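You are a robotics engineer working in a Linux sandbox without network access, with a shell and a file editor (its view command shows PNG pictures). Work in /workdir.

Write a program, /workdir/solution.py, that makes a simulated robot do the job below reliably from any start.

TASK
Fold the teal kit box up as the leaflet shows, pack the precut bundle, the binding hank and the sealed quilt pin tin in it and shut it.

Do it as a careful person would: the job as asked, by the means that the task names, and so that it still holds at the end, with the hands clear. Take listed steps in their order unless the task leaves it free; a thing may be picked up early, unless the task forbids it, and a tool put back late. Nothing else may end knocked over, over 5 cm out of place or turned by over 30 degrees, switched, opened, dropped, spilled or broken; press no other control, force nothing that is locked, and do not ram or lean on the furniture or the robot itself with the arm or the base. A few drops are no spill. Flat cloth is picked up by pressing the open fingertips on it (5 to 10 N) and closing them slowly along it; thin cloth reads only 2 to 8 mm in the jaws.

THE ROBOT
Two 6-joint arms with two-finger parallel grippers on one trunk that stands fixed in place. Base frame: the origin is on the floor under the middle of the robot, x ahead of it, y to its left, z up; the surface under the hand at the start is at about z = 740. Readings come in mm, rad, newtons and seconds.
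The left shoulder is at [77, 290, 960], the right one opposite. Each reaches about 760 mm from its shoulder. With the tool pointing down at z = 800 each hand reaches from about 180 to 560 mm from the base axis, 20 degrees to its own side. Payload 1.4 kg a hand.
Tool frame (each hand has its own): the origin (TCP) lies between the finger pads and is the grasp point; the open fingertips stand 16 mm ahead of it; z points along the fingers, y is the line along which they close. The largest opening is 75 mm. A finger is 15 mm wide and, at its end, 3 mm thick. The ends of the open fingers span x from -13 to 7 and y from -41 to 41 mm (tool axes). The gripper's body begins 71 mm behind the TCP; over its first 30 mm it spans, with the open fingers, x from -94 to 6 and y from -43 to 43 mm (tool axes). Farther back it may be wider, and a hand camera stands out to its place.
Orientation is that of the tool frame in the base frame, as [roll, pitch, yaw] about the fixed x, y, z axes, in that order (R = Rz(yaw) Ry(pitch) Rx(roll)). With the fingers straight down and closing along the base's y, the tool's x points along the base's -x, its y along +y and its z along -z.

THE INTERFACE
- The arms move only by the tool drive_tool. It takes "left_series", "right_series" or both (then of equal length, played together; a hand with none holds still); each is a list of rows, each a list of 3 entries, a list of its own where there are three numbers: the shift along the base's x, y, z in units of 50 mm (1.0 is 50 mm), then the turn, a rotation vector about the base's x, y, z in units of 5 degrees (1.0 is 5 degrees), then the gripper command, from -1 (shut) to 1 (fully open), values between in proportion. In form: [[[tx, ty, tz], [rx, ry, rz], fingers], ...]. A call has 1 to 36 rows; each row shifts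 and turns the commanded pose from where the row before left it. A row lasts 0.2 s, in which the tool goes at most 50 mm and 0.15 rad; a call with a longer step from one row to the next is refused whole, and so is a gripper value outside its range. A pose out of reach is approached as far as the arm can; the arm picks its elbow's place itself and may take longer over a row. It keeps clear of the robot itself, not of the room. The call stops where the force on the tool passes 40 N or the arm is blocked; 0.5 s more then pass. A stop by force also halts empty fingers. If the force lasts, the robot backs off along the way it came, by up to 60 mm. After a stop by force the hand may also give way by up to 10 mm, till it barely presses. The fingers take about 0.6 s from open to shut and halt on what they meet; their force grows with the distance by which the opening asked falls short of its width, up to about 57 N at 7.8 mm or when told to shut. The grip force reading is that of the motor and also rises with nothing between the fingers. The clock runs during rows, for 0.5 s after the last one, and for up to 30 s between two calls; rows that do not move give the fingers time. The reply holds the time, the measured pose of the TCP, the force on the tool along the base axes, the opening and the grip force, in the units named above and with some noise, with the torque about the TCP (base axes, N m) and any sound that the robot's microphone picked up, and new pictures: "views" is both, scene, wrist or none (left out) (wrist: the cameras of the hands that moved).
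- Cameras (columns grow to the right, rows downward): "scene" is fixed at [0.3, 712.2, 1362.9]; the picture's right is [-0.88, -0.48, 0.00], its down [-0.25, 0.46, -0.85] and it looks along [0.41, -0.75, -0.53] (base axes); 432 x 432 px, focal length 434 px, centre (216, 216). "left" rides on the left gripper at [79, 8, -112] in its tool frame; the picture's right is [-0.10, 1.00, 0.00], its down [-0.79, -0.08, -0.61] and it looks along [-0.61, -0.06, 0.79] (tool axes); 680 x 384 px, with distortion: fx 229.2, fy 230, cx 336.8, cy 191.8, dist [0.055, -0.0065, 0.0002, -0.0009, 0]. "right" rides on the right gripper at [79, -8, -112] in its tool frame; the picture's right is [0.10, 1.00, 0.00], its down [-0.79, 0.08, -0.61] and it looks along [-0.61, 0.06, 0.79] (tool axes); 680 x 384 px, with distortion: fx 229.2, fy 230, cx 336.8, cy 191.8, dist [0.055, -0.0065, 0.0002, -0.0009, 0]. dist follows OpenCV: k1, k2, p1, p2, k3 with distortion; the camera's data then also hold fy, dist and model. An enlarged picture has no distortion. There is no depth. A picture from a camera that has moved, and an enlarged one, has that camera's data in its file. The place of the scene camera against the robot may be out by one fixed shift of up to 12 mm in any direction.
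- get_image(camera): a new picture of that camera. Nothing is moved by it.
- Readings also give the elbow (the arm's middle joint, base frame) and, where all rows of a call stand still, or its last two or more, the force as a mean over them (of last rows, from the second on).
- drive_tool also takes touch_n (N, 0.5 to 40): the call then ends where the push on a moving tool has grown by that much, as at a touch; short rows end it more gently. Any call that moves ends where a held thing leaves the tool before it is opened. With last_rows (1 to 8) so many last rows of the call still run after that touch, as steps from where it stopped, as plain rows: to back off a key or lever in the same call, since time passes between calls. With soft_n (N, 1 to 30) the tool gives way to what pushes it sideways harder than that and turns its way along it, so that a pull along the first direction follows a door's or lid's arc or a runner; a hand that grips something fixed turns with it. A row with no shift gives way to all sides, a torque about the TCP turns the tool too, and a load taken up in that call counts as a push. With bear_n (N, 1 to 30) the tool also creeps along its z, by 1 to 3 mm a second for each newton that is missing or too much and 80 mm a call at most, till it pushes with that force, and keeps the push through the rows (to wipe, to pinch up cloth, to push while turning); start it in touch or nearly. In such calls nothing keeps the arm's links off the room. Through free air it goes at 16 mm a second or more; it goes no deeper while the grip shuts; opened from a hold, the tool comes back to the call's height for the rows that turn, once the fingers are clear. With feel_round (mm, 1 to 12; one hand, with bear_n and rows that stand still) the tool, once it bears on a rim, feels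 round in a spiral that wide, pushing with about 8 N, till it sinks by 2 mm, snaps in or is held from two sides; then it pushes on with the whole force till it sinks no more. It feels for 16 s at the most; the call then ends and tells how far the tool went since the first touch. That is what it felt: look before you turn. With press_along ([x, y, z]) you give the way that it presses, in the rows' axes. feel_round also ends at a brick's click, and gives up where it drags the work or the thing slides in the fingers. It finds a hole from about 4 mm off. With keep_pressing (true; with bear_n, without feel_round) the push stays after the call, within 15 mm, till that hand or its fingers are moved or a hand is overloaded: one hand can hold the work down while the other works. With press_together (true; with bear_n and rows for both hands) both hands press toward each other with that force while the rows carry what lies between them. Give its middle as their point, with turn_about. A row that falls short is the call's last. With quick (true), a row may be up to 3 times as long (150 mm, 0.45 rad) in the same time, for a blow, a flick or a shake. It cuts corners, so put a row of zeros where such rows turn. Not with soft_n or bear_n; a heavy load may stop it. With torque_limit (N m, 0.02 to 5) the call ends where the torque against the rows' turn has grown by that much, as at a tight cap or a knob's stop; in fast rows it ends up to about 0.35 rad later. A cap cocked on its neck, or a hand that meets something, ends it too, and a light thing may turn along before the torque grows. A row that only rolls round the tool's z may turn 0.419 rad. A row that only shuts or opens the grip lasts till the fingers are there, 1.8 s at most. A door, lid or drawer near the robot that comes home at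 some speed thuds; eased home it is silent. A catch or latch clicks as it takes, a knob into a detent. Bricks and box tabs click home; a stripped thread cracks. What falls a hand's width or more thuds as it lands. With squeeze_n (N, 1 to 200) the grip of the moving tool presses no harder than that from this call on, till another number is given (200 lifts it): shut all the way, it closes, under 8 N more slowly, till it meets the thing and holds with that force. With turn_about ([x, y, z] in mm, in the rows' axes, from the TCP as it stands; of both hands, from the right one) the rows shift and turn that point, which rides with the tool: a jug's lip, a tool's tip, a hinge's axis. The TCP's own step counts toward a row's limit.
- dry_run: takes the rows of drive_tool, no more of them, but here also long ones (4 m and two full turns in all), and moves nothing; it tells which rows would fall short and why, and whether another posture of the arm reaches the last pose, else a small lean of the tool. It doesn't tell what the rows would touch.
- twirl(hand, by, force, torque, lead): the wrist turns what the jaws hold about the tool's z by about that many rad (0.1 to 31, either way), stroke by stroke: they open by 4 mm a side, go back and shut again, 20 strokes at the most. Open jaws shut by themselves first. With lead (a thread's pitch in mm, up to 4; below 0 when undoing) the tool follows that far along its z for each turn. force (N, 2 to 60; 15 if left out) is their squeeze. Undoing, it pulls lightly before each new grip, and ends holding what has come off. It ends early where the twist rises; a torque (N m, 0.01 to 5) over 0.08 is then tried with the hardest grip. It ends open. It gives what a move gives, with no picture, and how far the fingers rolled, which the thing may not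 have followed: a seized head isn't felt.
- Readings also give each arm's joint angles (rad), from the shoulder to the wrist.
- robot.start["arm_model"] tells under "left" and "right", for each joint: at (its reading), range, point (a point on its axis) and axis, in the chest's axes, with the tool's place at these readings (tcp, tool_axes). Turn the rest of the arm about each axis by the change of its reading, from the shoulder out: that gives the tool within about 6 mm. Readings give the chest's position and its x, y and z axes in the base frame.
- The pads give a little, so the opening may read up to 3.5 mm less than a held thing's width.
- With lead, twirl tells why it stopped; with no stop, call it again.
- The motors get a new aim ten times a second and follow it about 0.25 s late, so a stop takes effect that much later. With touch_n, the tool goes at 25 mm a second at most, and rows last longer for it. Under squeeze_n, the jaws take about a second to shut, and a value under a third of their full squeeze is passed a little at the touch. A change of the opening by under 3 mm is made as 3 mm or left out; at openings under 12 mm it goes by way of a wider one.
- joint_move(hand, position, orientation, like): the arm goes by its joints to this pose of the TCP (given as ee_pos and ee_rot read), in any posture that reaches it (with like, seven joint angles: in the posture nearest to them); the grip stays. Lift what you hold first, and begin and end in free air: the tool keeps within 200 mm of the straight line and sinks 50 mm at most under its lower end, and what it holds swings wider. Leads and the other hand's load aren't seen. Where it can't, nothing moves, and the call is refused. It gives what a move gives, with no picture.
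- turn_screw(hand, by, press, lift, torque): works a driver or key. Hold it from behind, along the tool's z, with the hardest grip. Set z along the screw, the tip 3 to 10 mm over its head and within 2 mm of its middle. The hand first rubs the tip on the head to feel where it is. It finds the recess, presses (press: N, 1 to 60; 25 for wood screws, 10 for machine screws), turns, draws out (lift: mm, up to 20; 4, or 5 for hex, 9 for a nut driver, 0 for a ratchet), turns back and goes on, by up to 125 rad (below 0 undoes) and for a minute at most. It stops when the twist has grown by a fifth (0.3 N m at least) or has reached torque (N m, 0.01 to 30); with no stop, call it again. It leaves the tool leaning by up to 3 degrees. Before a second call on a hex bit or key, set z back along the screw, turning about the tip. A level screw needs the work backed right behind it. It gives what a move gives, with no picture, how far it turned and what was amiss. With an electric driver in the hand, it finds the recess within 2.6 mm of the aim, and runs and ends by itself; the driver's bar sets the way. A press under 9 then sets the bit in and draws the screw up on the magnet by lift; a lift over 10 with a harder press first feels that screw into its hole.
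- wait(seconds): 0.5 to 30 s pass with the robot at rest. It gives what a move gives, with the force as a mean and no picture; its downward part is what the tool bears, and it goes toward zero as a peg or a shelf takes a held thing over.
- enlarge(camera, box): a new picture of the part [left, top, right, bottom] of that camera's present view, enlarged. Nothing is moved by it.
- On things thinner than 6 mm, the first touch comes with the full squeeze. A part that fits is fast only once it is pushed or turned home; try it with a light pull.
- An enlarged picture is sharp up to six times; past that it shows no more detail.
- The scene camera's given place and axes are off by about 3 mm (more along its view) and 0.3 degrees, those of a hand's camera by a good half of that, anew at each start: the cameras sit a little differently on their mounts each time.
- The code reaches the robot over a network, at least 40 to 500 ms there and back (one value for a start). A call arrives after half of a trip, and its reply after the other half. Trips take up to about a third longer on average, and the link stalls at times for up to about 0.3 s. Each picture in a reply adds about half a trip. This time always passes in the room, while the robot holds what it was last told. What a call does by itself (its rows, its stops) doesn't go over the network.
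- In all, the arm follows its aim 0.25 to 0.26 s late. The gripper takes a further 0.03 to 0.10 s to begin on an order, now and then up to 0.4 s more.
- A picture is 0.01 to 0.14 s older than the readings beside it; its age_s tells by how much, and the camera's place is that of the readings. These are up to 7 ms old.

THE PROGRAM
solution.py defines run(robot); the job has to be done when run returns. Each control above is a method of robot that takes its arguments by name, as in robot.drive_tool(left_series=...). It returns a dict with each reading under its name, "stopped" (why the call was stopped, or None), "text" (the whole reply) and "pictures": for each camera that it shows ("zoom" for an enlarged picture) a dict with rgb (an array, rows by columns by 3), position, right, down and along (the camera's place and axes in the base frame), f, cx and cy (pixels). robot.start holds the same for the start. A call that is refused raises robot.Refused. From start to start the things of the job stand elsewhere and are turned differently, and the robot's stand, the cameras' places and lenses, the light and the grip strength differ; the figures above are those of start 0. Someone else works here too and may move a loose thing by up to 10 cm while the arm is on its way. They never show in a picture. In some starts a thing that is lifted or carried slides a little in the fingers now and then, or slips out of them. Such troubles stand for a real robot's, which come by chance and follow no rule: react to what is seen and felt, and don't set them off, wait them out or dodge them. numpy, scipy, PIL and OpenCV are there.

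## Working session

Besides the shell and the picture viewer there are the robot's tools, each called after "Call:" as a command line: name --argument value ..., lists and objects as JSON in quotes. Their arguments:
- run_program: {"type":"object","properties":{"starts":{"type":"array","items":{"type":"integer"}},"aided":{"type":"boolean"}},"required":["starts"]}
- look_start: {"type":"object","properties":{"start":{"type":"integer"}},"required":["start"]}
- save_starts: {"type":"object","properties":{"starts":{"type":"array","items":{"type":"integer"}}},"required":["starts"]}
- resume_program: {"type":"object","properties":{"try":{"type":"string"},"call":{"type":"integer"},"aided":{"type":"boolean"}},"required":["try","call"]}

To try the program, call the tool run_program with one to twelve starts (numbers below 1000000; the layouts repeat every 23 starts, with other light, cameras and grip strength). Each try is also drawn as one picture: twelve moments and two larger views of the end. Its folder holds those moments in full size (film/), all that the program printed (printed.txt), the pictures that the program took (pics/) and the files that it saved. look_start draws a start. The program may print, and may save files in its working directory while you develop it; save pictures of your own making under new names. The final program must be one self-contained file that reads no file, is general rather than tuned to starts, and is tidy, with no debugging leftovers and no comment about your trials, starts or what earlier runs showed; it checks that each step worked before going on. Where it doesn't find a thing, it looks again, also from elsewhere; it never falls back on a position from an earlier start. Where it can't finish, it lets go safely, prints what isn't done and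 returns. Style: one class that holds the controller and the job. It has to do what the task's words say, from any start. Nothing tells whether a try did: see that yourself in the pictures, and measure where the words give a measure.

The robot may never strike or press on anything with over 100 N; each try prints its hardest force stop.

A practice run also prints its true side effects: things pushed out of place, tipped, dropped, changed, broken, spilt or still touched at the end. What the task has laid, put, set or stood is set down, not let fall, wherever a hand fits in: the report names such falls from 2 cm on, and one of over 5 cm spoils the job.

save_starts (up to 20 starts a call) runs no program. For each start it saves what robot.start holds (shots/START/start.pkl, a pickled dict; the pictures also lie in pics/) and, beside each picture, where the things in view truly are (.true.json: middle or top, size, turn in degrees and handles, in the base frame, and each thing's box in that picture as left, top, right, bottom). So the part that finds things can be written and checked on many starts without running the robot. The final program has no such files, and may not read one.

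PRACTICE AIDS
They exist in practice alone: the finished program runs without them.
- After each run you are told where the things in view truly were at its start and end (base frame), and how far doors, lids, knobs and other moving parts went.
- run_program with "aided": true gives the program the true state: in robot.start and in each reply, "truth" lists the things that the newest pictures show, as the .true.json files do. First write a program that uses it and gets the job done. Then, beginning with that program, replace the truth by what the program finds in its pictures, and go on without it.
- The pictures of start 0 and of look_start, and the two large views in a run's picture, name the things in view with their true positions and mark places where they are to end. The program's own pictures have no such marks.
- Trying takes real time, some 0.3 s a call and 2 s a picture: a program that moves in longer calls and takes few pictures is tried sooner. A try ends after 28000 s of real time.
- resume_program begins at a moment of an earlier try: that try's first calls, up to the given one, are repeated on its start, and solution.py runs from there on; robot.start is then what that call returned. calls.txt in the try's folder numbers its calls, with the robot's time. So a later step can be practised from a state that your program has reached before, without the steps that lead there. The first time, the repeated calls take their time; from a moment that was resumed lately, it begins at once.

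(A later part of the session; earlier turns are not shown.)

```bash
cd /workdir; cat src/d_fold.py
```

```text
    # ---------------------------------------------------------------- handling the card

    def sliding(self, goal):
        """Takes the box to be at one pose after another on the way to a goal."""
        start, change = self.box, pose_change(self.box, goal)
        for share in np.linspace(0, 1, 3 + int(abs(change[2]) / 12)):
            self.box = start + share * change
            yield share

    def hold(self, hand, point, axes, gap=0.0, force=14.0, brace=(0, 0)):
        """Pins the blank to the table with the fingertips, pushing partly along the fingers to spare the wrist."""
        push = force * (0.25 * axes[:, 2] * (1, 1, 0) - UP) + vec(*brace, 0)
        self.travel(hand, self.aim(vec(*point, 22), axes, gap))
        self.move(40, **{hand: [self.aim(vec(*point, 5), axes, gap), self.aim(vec(*point, 3), axes, gap, -4 * UP),
                                self.aim(vec(*point, 3), axes, gap, push)]})

    def drag(self, shift, swing):
        """One stroke of both hands on the flat blank; it follows by some two thirds of the fingers' way.

        Steep fingers that are pushed forward dig in, so they lean well back and press lightly.
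        """
        middle = np.maximum(self.box[:2], (350, -np.inf))

        def at(hand, t, height=3.0, force=0.0, turned=1):
            arm = turn(2, np.radians((t - 0.5) * swing * turned)) @ vec(0, 100 * SIDE[hand], 0)
            tip = vec(*(middle + (t - 0.2) * shift), TABLE + height) + arm
            axes = turn(2, -SIDE[hand] * np.interp(tip[0], (290, 420), (0.8, 0))) @ self.steep(hand, tip, 38)
            return Aim(tip, axes, 0.0, -force * UP)

        for hand in SIDE:
            if np.linalg.norm(at(hand, 0, 50, turned=0).tip - self.aimed(hand).tip) > 70:
                self.travel(hand, at(hand, 0, 50, turned=0))
        ways = {hand: [at(hand, t, force=5) for t in np.linspace(0, 1, 4 + int(abs(swing) / 10))] for hand in SIDE}
        with suppress(Setback):
            self.move(120, free=True, **{hand: at(hand, 0, 22) for hand in SIDE})
            self.move(50, **{hand: [at(hand, 0, 5), way[0]] for hand, way in ways.items()})
            self.move(70, **{hand: [b._replace(force=b.force + 2.5 * unit(b.tip - a.tip)) for a, b in zip(way, way[1:])]
                             for hand, way in ways.items()})
        slack = {hand: self.aimed(hand, self.tip(hand) - self.aimed(hand).tip, force=np.zeros(3)) for hand in SIDE}
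        self.move(120, **{hand: [aim, aim._replace(tip=aim.tip + 25 * UP), at(hand, 0.9, 50, turned=0)] for hand, aim in slack.items()})

    def slide_blank(self, goal, within=(10, 10, 4)):
        for _ in range(20):
            shift, swing = goal[:2] - self.box[:2], wrap(goal[2] - self.box[2])
            if (np.abs([*shift, swing]) < within).all():
                return
            swing = np.clip(swing, -32, 32) * (0.3 if abs(shift[1]) > 60 else 1)
            jut = -(RIM[:, 1:3] @ turn(2, np.radians(self.box[2] + np.linspace(0, swing, 4)))[:, 0, :2].T).min()
            shift[0] = max(shift[0], max(135, self.table_edge - 120) + jut - self.box[0])
            way = np.linalg.norm(shift)
            shift *= 50 / max(way, 50)
            self.drag(shift * (1.25 + 4 / max(way, 8)), swing * (1.5 + 6 / max(abs(swing), 3)))
            self.box = self.box + (*shift, swing)
            self.look('left', 'right', box=(12, 12, 6), stay=True)
        raise Setback('the blank does not slide into place')

    def crease_force(self, name, angle, lever):
        """The force that holds a crease at an angle: card springs back by two fifths of its bend."""
        length = np.ptp(PANELS[name].outline @ PANELS[name].axis)
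        return max(0.3, CREASE_STIFFNESS * length * min(angle - self.fold[name], 6.6 + 0.4 * angle) / lever)

    def arc(self, name, table, angles, inward=0.0, side='left'):
        """Aims that push a panel round its crease with shut fingers.

        The table's rows give, by angle: the place along the crease, the radius and the tool's heading, lean and roll
        (as for the left half of the box).
        """
        panel, table, way = PANELS[name], np.array(table, float), []
        parent, shift = self.panel_frames()[panel.parent]
        hinge, axis = vec(*panel.hinge, 1.5), vec(*panel.axis, 0)
        for angle in angles:
            _, along, radius, *tool = (np.interp(angle, table[:, 0], column) for column in table.T)
            outward, normal = np.array([np.cross(UP, axis), UP]) @ spin(axis * np.radians(angle)).T
            force = self.crease_force(name, angle, radius) * (normal - inward * outward)
            place, axes = sided(side, along * np.abs(axis), leaning(*tool))
            way.append(self.aim(shift + parent @ (hinge + place + radius * outward), axes, 0.0, parent @ force))
        return way

    def get_under(self, hand, first, offset):
        """Slides the shut fingers along the table from an offset in the box frame to the first aim of a stroke."""
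        offset, first = self.box_frame()[1] @ offset, first._replace(force=np.zeros(3))
        self.travel(hand, first._replace(tip=first.tip + 1.5 * offset + 25 * UP))
        self.move(50, free=True, **{hand: first._replace(tip=first.tip + offset + 2 * UP)})
        self.settle(hand)
        self.move(40, **{hand: first._replace(force=-unit(offset))})

    def go_back(self, hand, way):
        self.move(100, **{hand: [aim._replace(force=np.zeros(3)) for aim in way[::-1]]})

    # ---------------------------------------------------------------- the folds

    def fork(self, point, lean, tilt, gap=75.0, force=(0, 0, 0)):
        """The aim at which the left hand, open and on its side, has its lower fingertip at a point by the lid."""
        axes = leaning(2, lean, 90 - tilt)
        return self.aim(point - axes[:, 1] * gap / 2, axes, gap, force)

    def rock_blank(self):
        """Rocks the flat blank over the table's edge and takes the lid by its far corner as it rises."""
        self.slide_blank(ROCKING_POSE + (self.table_edge, 0, 0), (8, 22, 5))
        spot, tool = vec(-70, -108, 3), leaning(242, np.interp(self.table_edge, (220, 310), (42, 0)), -100)
        overhang = self.table_edge - self.aim(spot, tool).tip[0]
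        self.approach('left', self.fork(vec(-94, 250, 22), 68, 0))
        self.approach('right', self.aim(spot + 10 * UP, tool), 0)
        self.push_along('right', [self.aim(spot - 0.15 * overhang * UP, tool, 0.0, -1.5 * UP)], 4, 20, 1)
        self.note('rocked %.0f' % overhang, 'right')
        self.move(40, left=self.fork(vec(-60, 246, 30), 78, 6))
        self.withdraw('right', (0, 0, 30))
        self.note('under', 'left')

    def carry_blank(self, goal):
        """Carries the blank to a pose by the pinched corner of its lid, and leaves that on the lower finger."""
        for _ in range(5):
            self.move(40, left=self.fork(vec(-60, 243, 46), 78, 1))
            if not 1 < self.grip('left', 0.0, 55) < 5:
                raise Setback('the lid is not between the fingers')
            way = [self.fork(vec(-60, 243, 46), 78, 0)._replace(gap=0.0) for _ in self.sliding(goal)]
            self.move(60, left=way)
            self.settle('left')
            self.note('carried', 'left')
            self.move(30, left=self.fork(vec(-58, 244, 42), 76, 8, 40.0))
            self.gripping.discard('left')
            self.fold['base'] = 6.5
            self.look('right', box=(15, 15, 6), doubts={'base': 2, 'front': 3, 'back': 3})
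            self.fold = dict.fromkeys(PANELS, 0.0)
            if (np.abs(pose_change(self.box, goal)) < (12, 15, 5)).all():
                return
        raise Setback('the blank does not follow the hand')

    def lift_lid(self, crease, radius, angle):
        """Lifts the lid's corner on the lower finger, about the front or the back crease, and lowers it again."""
        way = []
        for tilt in np.linspace(np.degrees(42 / radius), angle, 7):
            outward, normal = turn(0, np.radians(tilt)).T[1:]
            point = vec(-58, PANELS[crease].hinge[1], 0) + (radius - tilt / 12) * outward
            way.append(self.fork(point, 76 - 0.3 * (tilt - 8), tilt, 40.0, 0.7 * normal))
        self.push_along('left', way, most=2, within=6)
        self.note('lifted', 'left')
        self.go_back('left', way[{'front': 0, 'back': 1}[crease]:])

    def start_walls(self):
        """Bends the front and the back crease a little, so that a fingertip gets under both walls."""
        self.rock_blank()
        self.carry_blank(WALL_POSE)
        self.hold('right', (-20, -78), leaning(95, 28), 70, 15)
        self.lift_lid('front', 306, 54)
        self.withdraw('right', (0, 0, 25))
        self.fold['front'] = 17
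        self.hold('right', (-20, 2), leaning(95, 28), 70, 15)
        self.lift_lid('back', 188, 74)
        self.withdraw('left', (-60, 10, 0))
        self.withdraw('right', (0, 0, 20))
        self.fold.update(back=28, lid=0)
        self.look('left', 'right', doubts={'front': 8, 'back': 10, 'lid': 8, 'tuck': 6})

    def finish_back_wall(self, angle=172):
        self.hold('right', (-80, -27), leaning(92, 54, 89), force=9.5)
        self.look('left', box=(4, 4, 2), stay=True)
        table = ((10, -84, 64, -20, 60, 90), (50, -76, 58, -25, 60, 90), (90, -70, 52, -25, 52, 90),
                 (120, -62, 52, -35, 36, 88), (150, -55, 52, -45, 20, 85))
        way = self.arc('back', table, np.linspace(self.fold['back'] - 14, angle - 5, 15), 0.1)
        self.get_under('left', way[0], (-50, 25, 0))
        self.push_along('left', way[1:-2])
        self.push_along('left', [aim._replace(force=1.5 * aim.force) for aim in way[-2:]], most=10)
        self.note('over', 'left')
        self.go_back('left', way[4:])
        self.withdraw('left', (-50, 30, 20))
        self.fold.update({'back': 92, 'lid': -4, 'left back ear': -35, 'right back ear': -35})
        self.look('left', doubts={'back': 12, 'lid': 8, 'left wing': 8, 'left back ear': 12, 'right back ear': 12})
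        self.withdraw('right', (0, 0, 20))

    def fold_front_wall(self, angle=155):
        self.park('right')
        self.hold('left', (-28, 14), leaning(13, 28, -15), force=22, brace=(0, -2.5))
        self.look('right', doubts={'front': 8}, box=(3, 3, 2))
        table = (0, 28, 48, 85, 59, -72), (150, 28, 50, 103, 59, -90)
        way = self.arc('front', table, np.linspace(3, angle - 5, 13), 0.1)
        self.get_under('right', way[0], (-3, -24, 0))
        self.note('under', 'right')
        self.push_along('right', way[1:])
        self.note('over', 'right')
        self.go_back('right', way[4:])
        self.withdraw('right', (0, -30, 20))
        self.fold.update({'front': 84, 'left front ear': -9, 'right front ear': -9})
        self.look('right', doubts={'front': 30})
        self.withdraw('left', (0, 0, 20))

    def front_grip(self, hand, angle=None, force=0.0):
        """The aim of a hand that pinches the front wall on its own side."""
        angle = self.fold['front'] if angle is None else angle
        point = self.on_panel('front', vec(-45, -91, 1.5), {'front': angle})[0]
        return self.aim(*sided(hand, point, turn(0, np.radians(90 - angle)) @ leaning(0, 44)), 0.0,
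                        force * vec(0.15 * SIDE[hand], 0, -1))

    def let_go_box(self):
        hand, self.holder = self.holder, None
        if hand:
            self.move(40, **{hand: self.aimed(hand, force=np.zeros(3))})
            self.grip(hand, 26.0)
            self.back_out(hand, 50)

    def hold_box(self, hand, goal, within=(12, 18, 6)):
        """Has a hand slide the box to a pose by its front wall and hold it down there."""
        other, known = OTHER[hand], self.holder == hand
        if not known:
            self.let_go_box()
            self.park(other)
            self.look(hand, box=(5, 5, 3), doubts={'front': 6})
            self.approach(hand, self.front_grip(hand)._replace(gap=34.0), 70)
            if not 1 < self.grip(hand, 0.0) < 4.5:
                raise Setback('the front wall is not between the fingers')
            self.holder = hand
        if (np.abs(pose_change(self.box, goal)) > within).any():
            way, known = [self.front_grip(hand) for _ in self.sliding(goal)], False
            self.move(70, **{hand: [aim._replace(tip=aim.tip + 2 * UP) for aim in way] + way[-1:]})
        self.move(40, **{hand: self.front_grip(hand, 87, 15)})
        if not known:
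            self.look(other, box=(8, 8, 4), doubts={name: 8 for name in ('back', 'lid', f'{other} wing')})

    def tip_box(self, hand, degrees):
        """The aim at which a hand that pinches the front wall has tipped the box toward its own side."""
        pivot = self.aim(vec(-(98 if self.fold[f'{hand} inner'] > 45 else 219) * SIDE[hand], 0, 0), DOWN).tip
        swing, level = spin(self.box_frame()[1][:, 1] * -np.radians(degrees) * SIDE[hand]), self.front_grip(hand)
        return level._replace(tip=pivot + swing @ (level.tip - pivot), axes=swing @ level.axes, force=0.4 * UP)

    def fold_ear(self, side, wall, angle=170):
        self.hold_box(OTHER[side], SIDE_POSE)
        name = f'{side} {wall} ear'
        table = {'back': ((-72, 88, 62, 20, 49, 55), (-25, 88, 43, 18, 48, 75), (150, 88, 43, 38, 54, 103)),
                 'front': ((-35, -88, 43, 25, 48, 8), (150, -88, 43, 1, 50, 8))}[wall]
        way = self.arc(name, table, np.linspace(self.fold[name] - {'back': 32, 'front': 24}[wall], angle - 6, 13), 0.1, side)
        self.approach(side, way[0])
        self.push_along(side, way[1:], most=4)
        self.note('over', side)
        self.go_back(side, way[6:])
        self.back_out(side)
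        self.fold[name] = 88
        self.look(side, box=(3, 3, 2), doubts={'back': 8, name: 12})

    def right_back_wall(self, side):
        table = (40, -84, 42, 6, 59, 90), (90, -84, 42, 0, 59, 90)
        way = self.arc('back', table, np.linspace(self.fold['back'] - 28, 86, 4), 0.1, side)
        self.approach(side, way[0], 45)
        self.push_along(side, [aim._replace(force=1.5 * unit(aim.force)) for aim in way[1:]], most=1.5)
        self.note('upright', side)
        self.go_back(side, way[1:])
        self.back_out(side, 45)
        self.fold['back'] = 88
        self.note('free', side)

    def rolling(self, side, rows):
        """Aims for rolling a side wall; a row has the leading fingertip's place, the tool's tilt and pitch, the gap and the force."""
        way = []
        for x, y, z, tilt, pitch, gap, fx, fz in rows:
            tilted = turn(1, -np.radians(tilt))
            point, axes = sided(side, vec(x, y, z) - tilted[:, 0] * gap / 2, tilted @ leaning(90, pitch))
            way.append(self.aim(point, axes, gap, (fx * SIDE[side], 0, fz)))
        return way

    def fold_side(self, side):
        self.hold_box(OTHER[side], SIDE_POSE)
        if self.fold['back'] < 88 and not self.is_rolled(OTHER[side]):
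            self.right_back_wall(side)
        self.raise_side(side)
        self.roll_side(side)
        self.look(side, box=(5, 5, 3), doubts={f'{side} outer': 8, f'{side} top': 9, f'{side} inner': 9, 'lid': 6})
        if self.is_rolled(side):
            self.lock({f'{side} {panel}': 90 for panel in ('outer', 'front ear', 'back ear')} | {f'{side} top': 85, f'{side} inner': 94})
            if self.is_rolled(OTHER[side]):
                self.lock({'front': 89.5, 'back': 90})

    def is_rolled(self, side):
        return self.fold[f'{side} outer'] > 80 and self.fold[f'{side} top'] + self.fold[f'{side} inner'] > 160

    def raise_side(self, side):
        holder, way = OTHER[side], self.rolling(side, (
            (-202, 3, 6, 50, 30, 0, 0.1, 0.3), (-203, 3, 25, 50, 30, 0, 0.2, 1), (-194, 3, 50, 50, 30, 0, 0.5, 1),
            (-174, 3, 74, 50, 30, 20, 0.9, 0.8), (-149, 3, 92, 50, 32, 50, 1.2, 0.6), (-124, 3, 101, 50, 34, 72, 1.5, 0.3),
            (-102, 3, 103, 50, 36, 72, 1.8, 0)))
        self.move(40, **{holder: self.tip_box(holder, 7)})
        self.get_under(side, way[0], (-30 * SIDE[side], 0, 0))
        self.move(40, **{holder: [self.front_grip(holder), self.front_grip(holder, 86, 15)]})
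        self.note('down', side)
        self.push_along(side, way[1:], most=2, within=4)
        self.move(40, **{holder: self.front_grip(holder, 90, 15)})
        self.note('up', side)

    def roll_side(self, side):
        self.push_along(side, self.rolling(side, (
            (-89, 3, 104, 50, 40, 72, 2.5, -0.5), (-77, 3, 101, 50, 40, 72, 2.5, -1.2), (-66, 3, 94, 50, 40, 72, 2.5, -2.5),
            (-55, 6, 79, 42, 41, 63, 1.5, -3), (-50, 10, 62, 30, 43, 59, 1, -3.5))), most=3, within=4)
        for aim in self.rolling(side, (
                (-53, 14, 44, 18, 45, 51, 1, -3.5), (-61, 17, 29, 5, 47, 42, 1, -2.5), (-72, 18, 20, -5, 48, 31, 0.5, -0.5))):
            with suppress(Setback):
                self.move(40, **{side: aim})
        self.note('low', side)
        for squeeze in (30, 35, 40, 40):
            with suppress(Setback):
                self.move(15, squeeze_n=squeeze, **{side: self.rolling(side, [(-93, 18, 24, 2, 48, 0, 0, 2.5)] * 2)})
            width = self.grip(side, 0.0, squeeze)
            self.note('pinch', side)
            self.log('width', width, self.grip(side, 0.0, 5), self.reading[side + '_grip_force'])
            if width < 11:
                break
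        self.press_side(side)

    def press_side(self, side):
        """Presses on the rolled wall with the palm until its tabs are home, first pinching it lightly and then not."""
        for gap, y, pitch, forces in ((0.0, 18, 48, (6, 12, 18, 24)), (30.0, 29, 54, (1, 9, 18))):
            if gap:
                self.move(40, **{side: self.aimed(side, self.tip(side) - self.aimed(side).tip, force=np.zeros(3))})
                self.grip(side, gap)
            heard = self.clicks
            for force in forces:
                aim, = self.rolling(side, [(-94.5, y, 21 - 0.7 * force, 0, pitch, 0, 0, 0)])
                with suppress(Setback):
                    self.move(20, **{side: aim._replace(gap=gap, force=force * self.box_frame()[1] @ (0, 0.3, -1))})
                self.note('press %s' % self.reading[side + '_contact_force'], side)
                if self.clicks > heard + 1:
                    break
        self.move(40, **{side: self.aimed(side, self.tip(side) - self.aimed(side).tip, force=np.zeros(3))})
        self.back_out(side, 65)
        self.fold.update({f'{side} {panel}': 90 for panel in ('outer', 'top', 'inner', 'front ear', 'back ear')}, front=89, back=89)
```

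```bash
cd /workdir; cat src/a_head.py src/b_arm.py
```

```text
"""Folds the teal kit box, packs the bundle, the hank and the tin in it and shuts it.

Lengths are in mm and forces in N. The box frame lies on the table under the middle of the base panel,
with x along the width of the box (to the right, seen from its front) and y toward the lid.
"""
from collections import Counter, namedtuple
from contextlib import suppress
from functools import partial

import cv2
import numpy as np
from scipy.ndimage import binary_fill_holes, minimum_filter1d
from scipy.optimize import least_squares
from scipy.spatial.transform import Rotation

TABLE = 740.0
UP = np.array([0.0, 0.0, 1.0])
SIDE = {'left': 1, 'right': -1}
OTHER = {'left': 'right', 'right': 'left'}
TIP = np.array([0.0, 0.0, 16.0])
DOWN = np.diag([-1.0, 1.0, -1.0])
LIMITS = np.array([[-2.583, 3.019], [-1.535, 2.059], [0.65, 3.054], [-1.535, 1.535], [0.035, 3.106], [-2.059, 2.059]])
JOINT_STIFFNESS = np.array([80, 80, 80, 10, 10, 10]) * 1000.0
JOINT_LAG = np.array([0.009, 0.023, 0.015, 0.010, 0.015, 0.013])
BACKLASH = np.array([0.003, 0.001, 0.0, 0.0, 0.002, 0.002])
BIAS_DOUBT = np.repeat([0.06, 12, 0.012, 1.5, 0.003], [6, 3, 1, 3, 3])  # joint zeros, shift, scale, camera place and turn
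LEVER = np.array([450, 450, 350, 260, 200, 130])  # roughly how far a hand moves for a radian of each joint
MOST_WIND = 0.155  # rad between a joint and its command; with more the arm counts as blocked
CREASE_STIFFNESS = 0.025  # N mm per degree and per mm of crease
ROCKING_POSE = np.array([99.0, -25, -61])  # poses of the box are x, y and degrees; this x counts from the table's edge
WALL_POSE, SIDE_POSE, LID_POSE, TUCK_POSE = np.array([[456.0, -25, -32], [450, 0, -90], [428, 0, -90], [408, 10, -92]])
HAND_ROOM = np.mgrid[360:481:20, -280:281:20].reshape(2, -1).T  # where the hands come down to the table beside the box
MAP = np.stack(np.meshgrid(np.arange(0.0, 1000, 5), np.arange(-900.0, 900, 5), TABLE), -1)[:, :, 0]

Aim = namedtuple('Aim', 'tip axes gap force')
Panel = namedtuple('Panel', 'parent hinge axis outline')
View = namedtuple('View', 'camera rgb teal hidden place axes focal centre')
Edges = namedtuple('Edges', 'panel flat pixel normal width')
Fit = namedtuple('Fit', 'box folds views spread found expected')
Item = namedtuple('Item', 'length width band level colour place')

# Size, the width of its paper band, the height at which its colour shows, that colour, and its place in the box.
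ITEMS = {
    'precut bundle': Item(96, 55, 22, 17, lambda r, g, b: (r - np.maximum(g, b)) / (r + 14) / 0.3 - 0.3, (32, 5, 3)),
    'binding hank': Item(82, 42, 12, 16, lambda r, g, b: (b - np.maximum(r, g)) / (b + 14) / 0.2 - 0.25, (-39, 5, 3)),
    'pin tin': Item(48, 48, 0, 15, lambda r, g, b: (np.minimum(r, g) - b) / (g + 14) / 0.16 - 0.4, (30, 12, 20))}


class Setback(Exception):
    """A step did not go as planned."""


class Slip(Setback):
    """A move ended early because something that was between the fingers has left them."""


def vec(*values):
    return np.array(values, float)


def unit(v):
    return np.asarray(v, float) / np.linalg.norm(v)


def turn(axis, angle):
    """Rotation matrices about x (0), y (1) or z (2); the angle may be an array."""
    c, s = np.cos(angle), np.sin(angle)
    i, j = (axis + 1) % 3, (axis + 2) % 3
    out = np.zeros(np.shape(angle) + (3, 3))
    out[..., axis, axis] = 1
    out[..., i, i] = out[..., j, j] = c
    out[..., j, i], out[..., i, j] = s, -s
    return out


def spin(rotation_vector):
    return Rotation.from_rotvec(rotation_vector).as_matrix()


def twist(axes, reference):
    """The rotation vector that takes reference to axes."""
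    return Rotation.from_matrix(axes @ np.swapaxes(reference, -1, -2)).as_rotvec()


def wrap(degrees, period=360):
    return (degrees + period / 2) % period - period / 2


def pose_change(start, goal):
    return vec(*(goal[:2] - start[:2]), wrap(goal[2] - start[2]))


def leaning(heading, lean, roll=0):
    """Tool axes: the fingers point toward heading, lean degrees off plumb; at roll 0 the camera trails."""
    return turn(2, np.radians(heading)) @ turn(1, -np.radians(lean)) @ turn(2, np.radians(roll)) @ DOWN


def sided(side, point, axes):
    """A point and tool axes that are given for the left half of the box, mirrored for the right half."""
    s = SIDE[side]
    return vec(s, 1, 1) * point, np.diag([s, 1, 1]) @ axes @ np.diag([1, s, 1])


def die_cut():
    """The panels of the blank, each with its crease and its outline (anticlockwise) as it lies flat."""
    def both(half):
        return np.array(half + [(-x, y) for x, y in half[::-1]])

    def flipped(outline, sx, sy=1):
        return (np.array(outline) * (sx, sy))[::sx * sy]

    ear = [(95, 61.8), (145.3, 61.8), (149.3, 66.2), (149.3, 99), (124.3, 112.7), (95, 114.7)]
    wing = [(87, 119.5), (97.5, 121.7), (107.5, 129), (120.5, 145), (135.7, 167.5), (135.7, 207), (87, 224)]
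    outer = [(98.2, -59), (104, -60.3), (156.4, -60.3), (156.4, 60.3), (104, 60.3), (98.2, 59)]
    top = [(156.4, -56), (163.1, -56), (163.1, 56), (156.4, 56)]
    inner = [(163.1, -56), (219, -53.3), (219, 53.3), (163.1, 56)]
    panels = {
        'base': Panel(None, (0, -116.5), (1, 0), both([(98.2, -59), (98.2, 59)])),
        'front': Panel('base', (0, -59), (-1, 0),
                       both([(4, -107.3), (8.6, -110.6), (10.5, -116.5), (95.5, -116.5), (95.5, -59)])),
        'back': Panel('base', (0, 59), (1, 0), both([(95.3, 59), (95.3, 117.2)])),
        'lid': Panel('back', (0, 117.2), (1, 0), both([(87.3, 117.2), (87.3, 231.7)])),
        'tuck': Panel('lid', (0, 231.7), (1, 0),
                      both([(82.5, 231.7), (82.5, 261), (80.8, 269.4), (76, 276.6), (69, 281.3), (60.5, 283)]))}
    for side, sx in (('left', -1), ('right', 1)):
        for name, parent, x, outline, sy in (
                ('front ear', 'front', 95, ear, -1), ('back ear', 'back', 95, ear, 1), ('wing', 'lid', 87, wing, 1),
                ('outer', 'base', 98.2, outer, 1), ('top', f'{side} outer', 156.4, top, 1),
                ('inner', f'{side} top', 163.1, inner, 1)):
            panels[f'{side} {name}'] = Panel(parent, (sx * x, 0), (0, -sx), flipped(outline, sx, sy))
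    return panels


def panel_at(points):
    """The number of the panel at points of the flat blank, or -1."""
    column, row = np.moveaxis(np.clip(points + 300.5, 0, 599).astype(int), -1, 0)
    return LAYOUT[row, column]


def layout():
    image = np.full((600, 600), -1, np.int16)
    for number, panel in enumerate(PANELS.values()):
        cv2.fillPoly(image, [np.round(panel.outline + 300).astype(np.int32)], number)
    return image


def rim_points(step=5):
    """Points along the outline of every panel: the panel's number, x, y, the outward normal and whether it is cut there."""
    rows = []
    for number, (name, panel) in enumerate(PANELS.items()):
        joined = [k for k, (other, it) in enumerate(PANELS.items()) if other == panel.parent or it.parent == name]
        for a, b in zip(panel.outline, np.roll(panel.outline, -1, 0)):
            count, outward = max(1, round(np.linalg.norm(b - a) / step)), unit(b - a)[::-1] * (1, -1)
            for point in a + np.outer((np.arange(count) + 0.5) / count, b - a):
                rows.append((number, *point, *outward, panel_at(point + 1.5 * outward) not in joined))
    return np.array(rows)


def project(view, points):
    """Pixels and depths of points."""
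    local = (points - view.place) @ view.axes
    return view.centre + view.focal * local[..., :2] / np.maximum(local[..., 2:], 1), local[..., 2]


def sample(image, pixels, outside=0):
    if not pixels.size:
        return np.zeros(pixels.shape[:-1] + image.shape[2:])
    grid = np.clip(pixels, -9, 9000).astype(np.float32).reshape(len(pixels), -1, 2)
    return cv2.remap(image, grid, None, cv2.INTER_LINEAR, borderValue=outside).reshape(pixels.shape[:-1] + image.shape[2:])


def vividness(red, green, blue):
    """How strong a colour is, unless it is the teal of the card."""
    teal = (np.minimum(green, blue) > 1.25 * red + 4) & (blue < 1.35 * green)
    return np.ptp([red, green, blue], axis=0) / (np.max([red, green, blue], 0) + 14) * ~teal


def nudged(view, change):
    """A view whose camera is shifted and then turned about its own place."""
    return view._replace(place=view.place + change[:3], axes=spin(change[3:]) @ view.axes)


PANELS = die_cut()
LAYOUT = layout()
RIM = rim_points()


class KitBoxPacker:
    def __init__(self, robot):
        self.robot = robot
        self.reading = robot.start
        self.lead = {hand: np.zeros(6) for hand in SIDE}
        self.command = {hand: self.joints(hand) for hand in SIDE}
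        self.target = {hand: self.joints(hand) for hand in SIDE}
        self.gap = {hand: self.reading[hand + '_gripper_width'] for hand in SIDE}
        self.force = {hand: np.zeros(3) for hand in SIDE}
        self.lag = {hand: np.array([-JOINT_LAG, JOINT_LAG]) for hand in SIDE}
        self.bias = {hand: np.zeros(len(BIAS_DOUBT)) for hand in SIDE}
        self.mounts = {hand: self.mount(hand) for hand in SIDE}
        self.adrift, self.gripping = set(), set()
        self.clicks = 0
        self.box = None
        self.table_edge = None
        self.clutter = np.full(MAP.shape[:2], 999, np.float32)
        self.holder = None
        self.items, self.packed = {}, []
        self.tries = Counter()
        self.fold = dict.fromkeys(PANELS, 0.0)
        self.locked = set()
        self.random = np.random.default_rng(0)

    # ---------------------------------------------------------------- kinematics

    @staticmethod
    def chain(hand, q):
        """Joint places, joint axes, TCP and tool axes of the nominal arm; q may be a stack."""
        s = SIDE[hand]
        q = np.moveaxis(np.asarray(q), -1, 0)
        frame = turn(2, -s * q[0])
        place = vec(60, 300 * s, 960) + 0 * frame[..., 0]
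        places, axes = [place], [-s * frame[..., 2]]
        for link, axis, sign, angle in (((20, 0, 0), 1, 1, q[1] - np.pi / 2), ((264, 0, 0), 1, 1, q[2] - np.pi / 2),
                                        ((60, 0, -245), 1, 1, q[3]), ((0, 0, -74), 0, s, q[4] - np.pi / 2),
                                        ((0, 0, 0), 2, s, q[5])):
            place = place + frame @ link
            places.append(place)
            axes.append(sign * frame[..., axis])
            frame = frame @ turn(axis, sign * angle)
        return np.stack(places, -2), np.stack(axes, -2), place + frame @ (-44.1, 0, -166.3), frame @ DOWN

    def forward(self, hand, q, bias=None):
        """Where the fingertips truly are at these joint readings, and the tool axes."""
        bias = self.bias[hand] if bias is None else bias
        _, _, tcp, axes = self.chain(hand, q + bias[:6])
        return tcp + bias[6:9] + bias[9] * (tcp - (400, 0, 800)) + axes @ TIP, axes

    def inverse(self, hand, tip, axes):
        """The joint readings for a fingertip pose, or None where the arm does not reach it."""
        s, bias = SIDE[hand], self.bias[hand]
        tcp = tip - axes @ TIP - bias[6:9]
        wrist = tcp - bias[9] * (tcp - (400, 0, 800)) - axes @ (44.1, 0, 166.3) - (60, 300 * s, 960)
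        heading = np.arctan2(wrist[1], wrist[0])
        m = turn(2, -heading) @ axes @ DOWN
        pitch = np.arctan2(m[0, 2], m[2, 2])
        out, up = np.hypot(*wrist[:2]) - 20 + 74 * np.sin(pitch), wrist[2] + 74 * np.cos(pitch)
        upper, fore = 264, np.hypot(60, 245)
        bend = (out ** 2 + up ** 2 - upper ** 2 - fore ** 2) / (2 * upper * fore)
        if abs(bend) > 0.995:
            return None
        bend = np.arccos(bend)
        shoulder = np.pi / 2 - np.arctan2(up, out) - np.arctan2(fore * np.sin(bend), upper + fore * np.cos(bend))
        elbow = np.pi / 2 + bend - np.arctan2(245, 60)
        q = vec(-s * heading, shoulder, elbow, pitch - shoulder - elbow + np.pi,
                np.pi / 2 - s * np.arcsin(np.clip(m[1, 2], -1, 1)), s * np.arctan2(m[1, 0], m[1, 1])) - bias[:6]
        return q if self.joint_room(q) > 0.03 else None

    @staticmethod
    def joint_room(q):
        return -1 if q is None else min((q - LIMITS[:, 0]).min(), (LIMITS[:, 1] - q).min())

    def reach(self, hand, aim):
        """The joint readings for an aim; the tool is pitched by a few degrees where that brings it within reach."""
        for pitch in sorted(range(-8, 9), key=abs):
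            q = self.inverse(hand, aim.tip, spin(self.natural(hand, aim.tip, 0)[:, 1] * np.radians(pitch)) @ aim.axes)
            if q is not None:
                return q
        raise Setback(f'the {hand} hand does not reach {aim.tip.round()}')

    def jacobian(self, hand, q):
        places, axes, tcp, tool = self.chain(hand, q + self.bias[hand][:6])
        return np.cross(axes, tcp + tool @ TIP - places)

    def compliance(self, hand):
        """How far the fingertips give way, in mm per N."""
        jacobian = self.jacobian(hand, self.target[hand])
        return jacobian.T @ (jacobian / JOINT_STIFFNESS[:, None])

    def joints(self, hand):
        return np.delete(np.array(self.reading[hand + '_joint angles'], float), 2) - BACKLASH * np.sign(self.lead[hand])

    def tip(self, hand):
        return self.forward(hand, self.joints(hand))[0]

    def aimed(self, hand, shift=0.0, **changes):
        """The present aim of a hand, shifted or otherwise changed."""
        tip, axes = self.forward(hand, self.target[hand])
        return Aim(tip + shift, axes, self.gap[hand], self.force[hand])._replace(**changes)

    # ---------------------------------------------------------------- motion

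    def call(self, tool, **arguments):
        reply = getattr(self.robot, tool)(**arguments)
        if 'left_joint angles' in reply:
            self.reading = reply
        self.clicks += reply['text'].count('click')
        return reply

    def motor_aims(self, hand, path, free):
        """Joint commands for a path of (joints, gap, force), leading by the joints' friction and by the force."""
        def loaded(q, force):
            wind = self.jacobian(hand, q) @ force / JOINT_STIFFNESS
            return q + wind / max(1, (np.abs(wind) / (MOST_WIND - JOINT_LAG)).max())

        start = self.joints(hand) if free else loaded(self.target[hand], self.force[hand])
        wanted = np.array([start] + [loaded(q, force) for q, _, force in path])
        commands, heading = wanted[1:].copy(), np.zeros(6, int)
        if free:
            self.lead[hand] = np.clip(self.command[hand] - start, *self.lag[hand])
        for j in range(6):
            way = np.sign(np.diff(wanted[:, j]))
            cuts = [0] + [i for i in range(1, len(way)) if way[i] != way[i - 1]] + [len(way)]
            for a, b in zip(cuts, cuts[1:]):
                run = wanted[b, j] - wanted[a, j]
                if abs(run) > (0.0015 if j < 3 else 0.003):
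                    heading[j] = np.sign(run)
                    self.lead[hand][j] = self.lag[hand][int(run > 0), j]
                commands[a:b, j] += self.lead[hand][j]
        return np.clip(commands, LIMITS[:, 0] + 0.005, LIMITS[:, 1] - 0.005), heading
< truncated lines 319-333 >
...- tcp[k]) / 50).tolist(),
                                       (np.degrees(twist(axes[k + 1], axes[k])) / 5).tolist(),
                                       float(np.clip(path[i][1] / 37.5 - 1, -1, 1))])
                    states[hand].append((steps[k + 1], *path[i]))
                now[hand] = steps[-1]
        count = len(next(iter(rows.values())))
        for a in range(0, count, 36):
            reply = self.call('drive_tool', **{f'{hand}_series': rows[hand][a:a + 36] for hand in rows}, **options)
            for hand in rows:
                self.command[hand], self.target[hand], self.gap[hand], self.force[hand] = states[hand][:a + 36][-1]
            if reply['stopped'] or 'out of reach' in reply['text']:
                self.resume_after_stop(rows, bool(reply['stopped']))
                reason = reply['stopped'] or 'out of reach'
                raise (Slip if 'left the tool' in reason else Setback)(f'a move was cut short ({reason})')
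        if free:
            for hand, (_, heading) in plans.items():
                trail = self.command[hand] - self.joints(hand)
                for j in np.flatnonzero(heading):
                    lag = self.lag[hand][(heading[j] + 1) // 2]
                    lag[j] += 0.5 * np.clip(trail[j] - lag[j], -0.012, 0.012)

    def resume_after_stop(self, moved, both):
        """A stop resets the commands of both hands, so a hand that was only pressing has to press anew."""
        pressing = {hand: self.aimed(hand) for hand in SIDE if both and hand not in moved and self.force[hand].any()}
        for hand in SIDE if both else moved:
            self.force[hand], self.lead[hand] = np.zeros(3), np.zeros(6)
            self.command[hand], self.target[hand] = self.joints(hand), self.joints(hand)
            self.adrift.add(hand)
        if pressing:
            self.move(**pressing)

    def move(self, speed=80, free=False, **ways):
        """Straight moves through the aims given for either hand or both; other arguments go to drive_tool."""
        options = {key: ways.pop(key) for key in list(ways) if key not in SIDE}
        ways = {hand: [self.aimed(hand)] + (way if isinstance(way, list) else [way]) for hand, way in ways.items()}
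        paths = {hand: [] for hand in ways}
        for k in range(len(next(iter(ways.values()))) - 1):
            legs = {hand: (way[k], way[k + 1], twist(way[k + 1].axes, way[k].axes)) for hand, way in ways.items()}
            count = 1 + int(max(max(np.linalg.norm(b.tip - a.tip) / (0.2 * speed), np.linalg.norm(swing) / 0.1,
                                    np.linalg.norm(b.force - a.force) / 4, abs(b.gap - a.gap) / 8) for a, b, swing in legs.values()))
            for hand, (a, b, swing) in legs.items():
                for t in np.arange(1, count + 1) / count:
                    q = self.reach(hand, a._replace(tip=a.tip + t * (b.tip - a.tip), axes=spin(t * swing) @ a.axes))
                    paths[hand].append((q, a.gap + t * (b.gap - a.gap), a.force + t * (b.force - a.force)))
        self.play(paths, free, **options)

    def grip(self, hand, gap, squeeze=20):
        """Opens or shuts the fingers on the spot and gives the opening that they come to."""
        row = [[0, 0, 0], [0, 0, 0], gap / 37.5 - 1]
        self.gap[hand] = gap
        (self.gripping.discard if gap else self.gripping.add)(hand)
        return self.call('drive_tool', **{f'{hand}_series': [row, row]}, squeeze_n=squeeze)[hand + '_gripper_width']

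    def settle(self, hand, within=1.2):
        """Takes out what is left of the lag of a hand that is in free air."""
        for _ in range(2):
            if np.linalg.norm(self.tip(hand) - self.aimed(hand).tip) > within:
                self.move(free=True, **{hand: self.aimed(hand)})

    def push_along(self, hand, stations, most=6.0, speed=60, within=2.5):
        """Follows aims that each carry an expected force, and adds to it where the hand falls behind."""
        extra, offset = 0.0, np.zeros(3)
        for aim in stations + stations[-1:] * 3:
            way = unit(aim.force)
            with suppress(Slip):
                self.move(speed, **{hand: aim._replace(tip=aim.tip + offset, force=aim.force + extra * way)})
            error, give = aim.tip - self.tip(hand), self.compliance(hand) @ way
            self.trace(hand, aim, extra, offset)
            if aim is stations[-1] and abs(error @ way) < within:
                break
            more = error @ way / (way @ give)
            extra = np.clip(extra + 0.8 * more, -0.9 * np.linalg.norm(aim.force), most)
            offset = np.clip(offset + 0.6 * (error - more * give), -10, 10)

    # ---------------------------------------------------------------- the box and the room

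    def box_frame(self, box=None):
        x, y, yaw = self.box if box is None else box
        return vec(x, y, TABLE), turn(2, np.radians(yaw))

    def panel_frames(self, folds=None):
        """For each panel the rotation and shift that take its flat outline to its place in the box frame."""
        angles, frames = self.fold | (folds or {}), {}
        swings = spin(np.radians([(panel.axis[0] * angles[name], panel.axis[1] * angles[name], 0) for name, panel in PANELS.items()]))
        for (name, panel), swing in zip(PANELS.items(), swings):
            hinge = vec(*panel.hinge, 1.5)
            axes, shift = frames.get(panel.parent, (np.eye(3), 0))
            frames[name] = axes @ swing, axes @ (hinge - swing @ hinge) + shift
        return frames

    def on_panel(self, name, point, folds=None):
        """A point of the flat blank, and the inner face's normal there, in the box frame."""
        axes, shift = self.panel_frames(folds)[name]
        return axes @ point + shift, axes[:, 2]

    def aim(self, point, axes, gap=0.0, force=(0, 0, 0)):
        """An aim given in the box frame."""
        origin, frame = self.box_frame()
        return Aim(origin + frame @ point, frame @ axes, gap, frame @ np.array(force, float))

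    def in_box(self, point):
        origin, frame = self.box_frame()
        return (point - origin) @ frame

    def spheres(self, hand, q, gap):
        """Spheres that cover a hand and its arm, for a stack of joint readings: centres and radii."""
        cover = [(x, y, -91, 22) for x in (-82, -48, -15) for y in (-25, 0, 25)]
        cover += [(-44, 0, -125, 32), (-44, 0, -160, 32), (-44, 0, -195, 34), (79, 0, -128, 23)]
        cover += [(x, 0, -135, 14) for x in (0, 25, 50)]
        for x, z, radius in ((0, -4, 5), (-4, -15, 9), (-2, -30, 8), (-20, -28, 8), (-2, -46, 10), (-22, -46, 12),
                             (-42, -46, 8), (-3, -63, 12), (-30, -64, 12), (-58, -62, 10), (-78, -66, 8), (-96, -70, 8)):
            cover += [(x, s * (gap / 2 + radius / 2), z, radius) for s in (1, -1)]
        cover = np.array(cover, float)
        tip, axes = self.forward(hand, q)
        places, joint_axes = self.chain(hand, q + self.bias[hand][:6])[:2]
        motor = places[:, 4] + 68 * SIDE[hand] * joint_axes[:, 4]
        forearm = places[:, 3] - places[:, 2]
        elbow = places[:, 2] + 0.05 * forearm - 0.2 * np.cross(joint_axes[:, 2], forearm)
        along = np.linspace(0, 1, 7)[:, None]
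        links = [a[:, None] * (1 - part) + b[:, None] * part for a, b, part in (
            (places[:, 1], places[:, 2], along), (elbow, places[:, 3], along),
            (places[:, 3], places[:, 4], along[::3]), (places[:, 3], motor, along[2::2]))]
        return (np.concatenate([tip[:, None] + cover[:, :3] @ np.swapaxes(axes, 1, 2)] + links, 1),
                np.r_[cover[:, 3], np.repeat([44, 38, 35, 40], [7, 7, 3, 3])])

    def room_at(self, points):
        """How far points are, seen from above, from the things on the table that are no part of the job."""
        return sample(self.clutter, (points[..., :2] - MAP[0, 0, :2]) / 5, 999)

    def clearances(self, hand, q, gap):
        """For a stack of joint readings, each sphere's room to the box, to the furniture and to the other arm."""
        centres, radii = self.spheres(hand, q, gap)
        x, y, z = np.moveaxis(centres, -1, 0)
        stand = np.maximum((self.table_edge or 225) + 465 - x, z - 1100)
        pole = np.hypot(x, y) - 90
        platform = np.maximum(x - 190, z - 880)
        clutter = np.maximum(self.room_at(centres), z - TABLE - 100)
        furniture = np.minimum.reduce([z - TABLE - 18, stand, pole, clutter, np.where(radii == 44, 99, platform)])
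        card = np.full(x.shape, 200.0)
        if self.box is not None:
            local = self.in_box(centres)
            for name, (axes, shift) in self.panel_frames().items():
                outline = PANELS[name].outline
                flat = (local - shift) @ axes
                beyond = np.maximum(np.maximum(vec(*outline.min(0), 0) - flat, flat - vec(*outline.max(0), 3)), 0)
                card = np.minimum(card, np.linalg.norm(beyond, axis=-1))
        other, sizes = self.spheres(OTHER[hand], self.target[OTHER[hand]][None], self.gap[OTHER[hand]])
        squares = (centres ** 2).sum(-1)[..., None] + (other[0] ** 2).sum(-1) - 2 * centres @ other[0].T
        arm = (np.sqrt(np.maximum(squares, 0)) - sizes).min(-1) - 22
        return np.stack([card, furniture, arm], 1) - radii

    def way_out(self, hand, q, gap):
        """Small steps that lead from a posture into free air."""
        steps = [q]
        while len(steps) < 30 and (self.clearances(hand, steps[-1][None], gap).min(2) < (34, 24, 24)).any():
            tries = steps[-1:]
            for size in (1, 0.3):
                tries = tries[0] - steps[-1] + size * 5 * self.random.normal(size=(70, 6)) / LEVER
                tries = steps[-1] + tries * 12 / np.linalg.norm(tries * LEVER, axis=1)[:, None]
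                tries = np.clip(tries, LIMITS[:, 0] + 0.04, LIMITS[:, 1] - 0.04)
                tries = tries[np.argsort(np.exp(-self.clearances(hand, tries, gap) / 7).sum((1, 2)))]
            steps.append(tries[0])
        return steps

    def route(self, hand, goal, gap):
        """A short joint path to the goal that keeps clear of everything."""
        def sampled(corners, step):
            return np.concatenate([np.linspace(a, b, 2 + int(np.linalg.norm((b - a) * LEVER) / step))[1:]
                                   for a, b in zip(corners, corners[1:])])

        def is_clear(*corners):
            ends = [(q, self.clearances(hand, q[None], gap).min(2) - 1) for q in (corners[0], corners[-1])]
            for step in (70, 14):
                q = sampled(corners, step)
                needs = [room + 0.15 * np.linalg.norm((q - end) * LEVER, axis=1)[:, None] for end, room in ends]
                if (self.clearances(hand, q, gap).min(2) < np.minimum(np.minimum(*needs), (24, 14, 14))).any():
                    return False
            return True

        def paced(*corners):
            q = sampled(corners, 6)
            room = minimum_filter1d(self.clearances(hand, q, gap)[:, 0].min(1), 15)
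            rows = np.cumsum(np.linalg.norm(np.diff(q, axis=0, prepend=[corners[0]]) * LEVER, axis=1) / np.clip(0.6 * room, 11, 42))
            return q[np.searchsorted(rows, np.linspace(0, rows[-1], 2 + int(rows[-1]))[1:])]

        if is_clear(self.target[hand], goal):
            return paced(self.target[hand], goal)
        out, back = self.way_out(hand, self.target[hand], gap), self.way_out(hand, goal, gap)[::-1]
        places = self.random.uniform((240, -50, 830), (520, 400, 1040), (200, 3)) * (1, SIDE[hand], 1)
        stops = [self.inverse(hand, place, self.natural(hand, place, *self.random.uniform((0, -90), (55, 90)))) for place in places]
        stops = [q for q in stops if q is not None]
        detours = [[]] + [[q] for q in stops] + [[a, b] for a in stops[:25] for b in stops[25:50]]
        detours.sort(key=lambda via: np.linalg.norm(np.diff([out[-1], *via, back[0]], axis=0) * LEVER, axis=1).sum())
        for via in detours:
            if is_clear(out[-1], *via, back[0]):
                return paced(*out, *via, *back)
        raise Setback(f'no clear way for the {hand} hand')

    def travel(self, hand, aim):
        """Goes to an aim in free air round whatever is in the way."""
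        goal, other = self.reach(hand, aim), OTHER[hand]
        if self.clearances(hand, goal[None], aim.gap)[0, 2].min() < 0 and not (self.force[other].any() or other in self.gripping):
            self.park(other)
        path = self.route(hand, goal, max(aim.gap, self.reading[hand + '_gripper_width']))
        self.play({hand: [(q, aim.gap, np.zeros(3)) for q in [*path, path[-1], path[-1]]]}, free=True)
        if (np.abs(self.command[hand] - self.joints(hand)) > JOINT_LAG + 0.015).any() or hand in self.adrift:
            self.log('resync', hand, (self.command[hand] - self.joints(hand)) * 1000)
            self.resume_exactly(hand)
            self.log('      ', hand, (self.command[hand] - self.joints(hand)) * 1000)

    def resume_exactly(self, hand):
        """Rows are relative, so stops leave the robot's own command a little off; this sets it anew, in free air."""
        _, _, tcp, axes = self.chain(hand, self.command[hand])
        with suppress(self.robot.Refused):
            self.call('joint_move', hand=hand, position=tcp.tolist(), like=np.insert(self.command[hand], 2, 0).tolist(),
                      orientation=Rotation.from_matrix(axes).as_euler('xyz').tolist())
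            self.adrift.discard(hand)

    @staticmethod
    def natural(hand, point, lean, roll=0):
        """Tool axes that point away from the hand's own shoulder."""
        return leaning(np.degrees(np.arctan2(point[1] - 300 * SIDE[hand], point[0] - 60)), lean, roll)

    def steep(self, hand, point, least=0, roll=0):
        """Tool axes that are about as upright as the reach allows."""
        far = np.hypot(point[0] - 60, point[1] - 300 * SIDE[hand])
        return self.natural(hand, point, max(least, np.interp(far, (330, 480, 600, 700), (0, 16, 38, 60))), roll)

    def park(self, hand):
        """Takes a hand to its own side, from where its camera overlooks the table."""
        self.travel(hand, Aim(vec(330, 300 * SIDE[hand], 920), leaning(-50 * SIDE[hand], 0), 0.0, np.zeros(3)))

    def approach(self, hand, aim, way=25.0):
        """Comes to an aim in free air along the fingers."""
        aim = aim._replace(force=np.zeros(3))
        self.travel(hand, aim._replace(tip=aim.tip - way * aim.axes[:, 2]))
        self.move(50, free=True, **{hand: aim})
        self.settle(hand)

    def back_out(self, hand, way=35.0):
        self.withdraw(hand, -way * self.aimed(hand).axes[:, 2] @ self.box_frame()[1])

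    def withdraw(self, hand, shift, **changes):
        """Lets the force go and moves off by a shift in the box frame."""
        here = self.tip(hand) - self.aimed(hand).tip
        slack = dict(force=np.zeros(3), **changes)
        self.move(**{hand: [self.aimed(hand, here, **slack), self.aimed(hand, here + self.box_frame()[1] @ shift, **slack)]})
```

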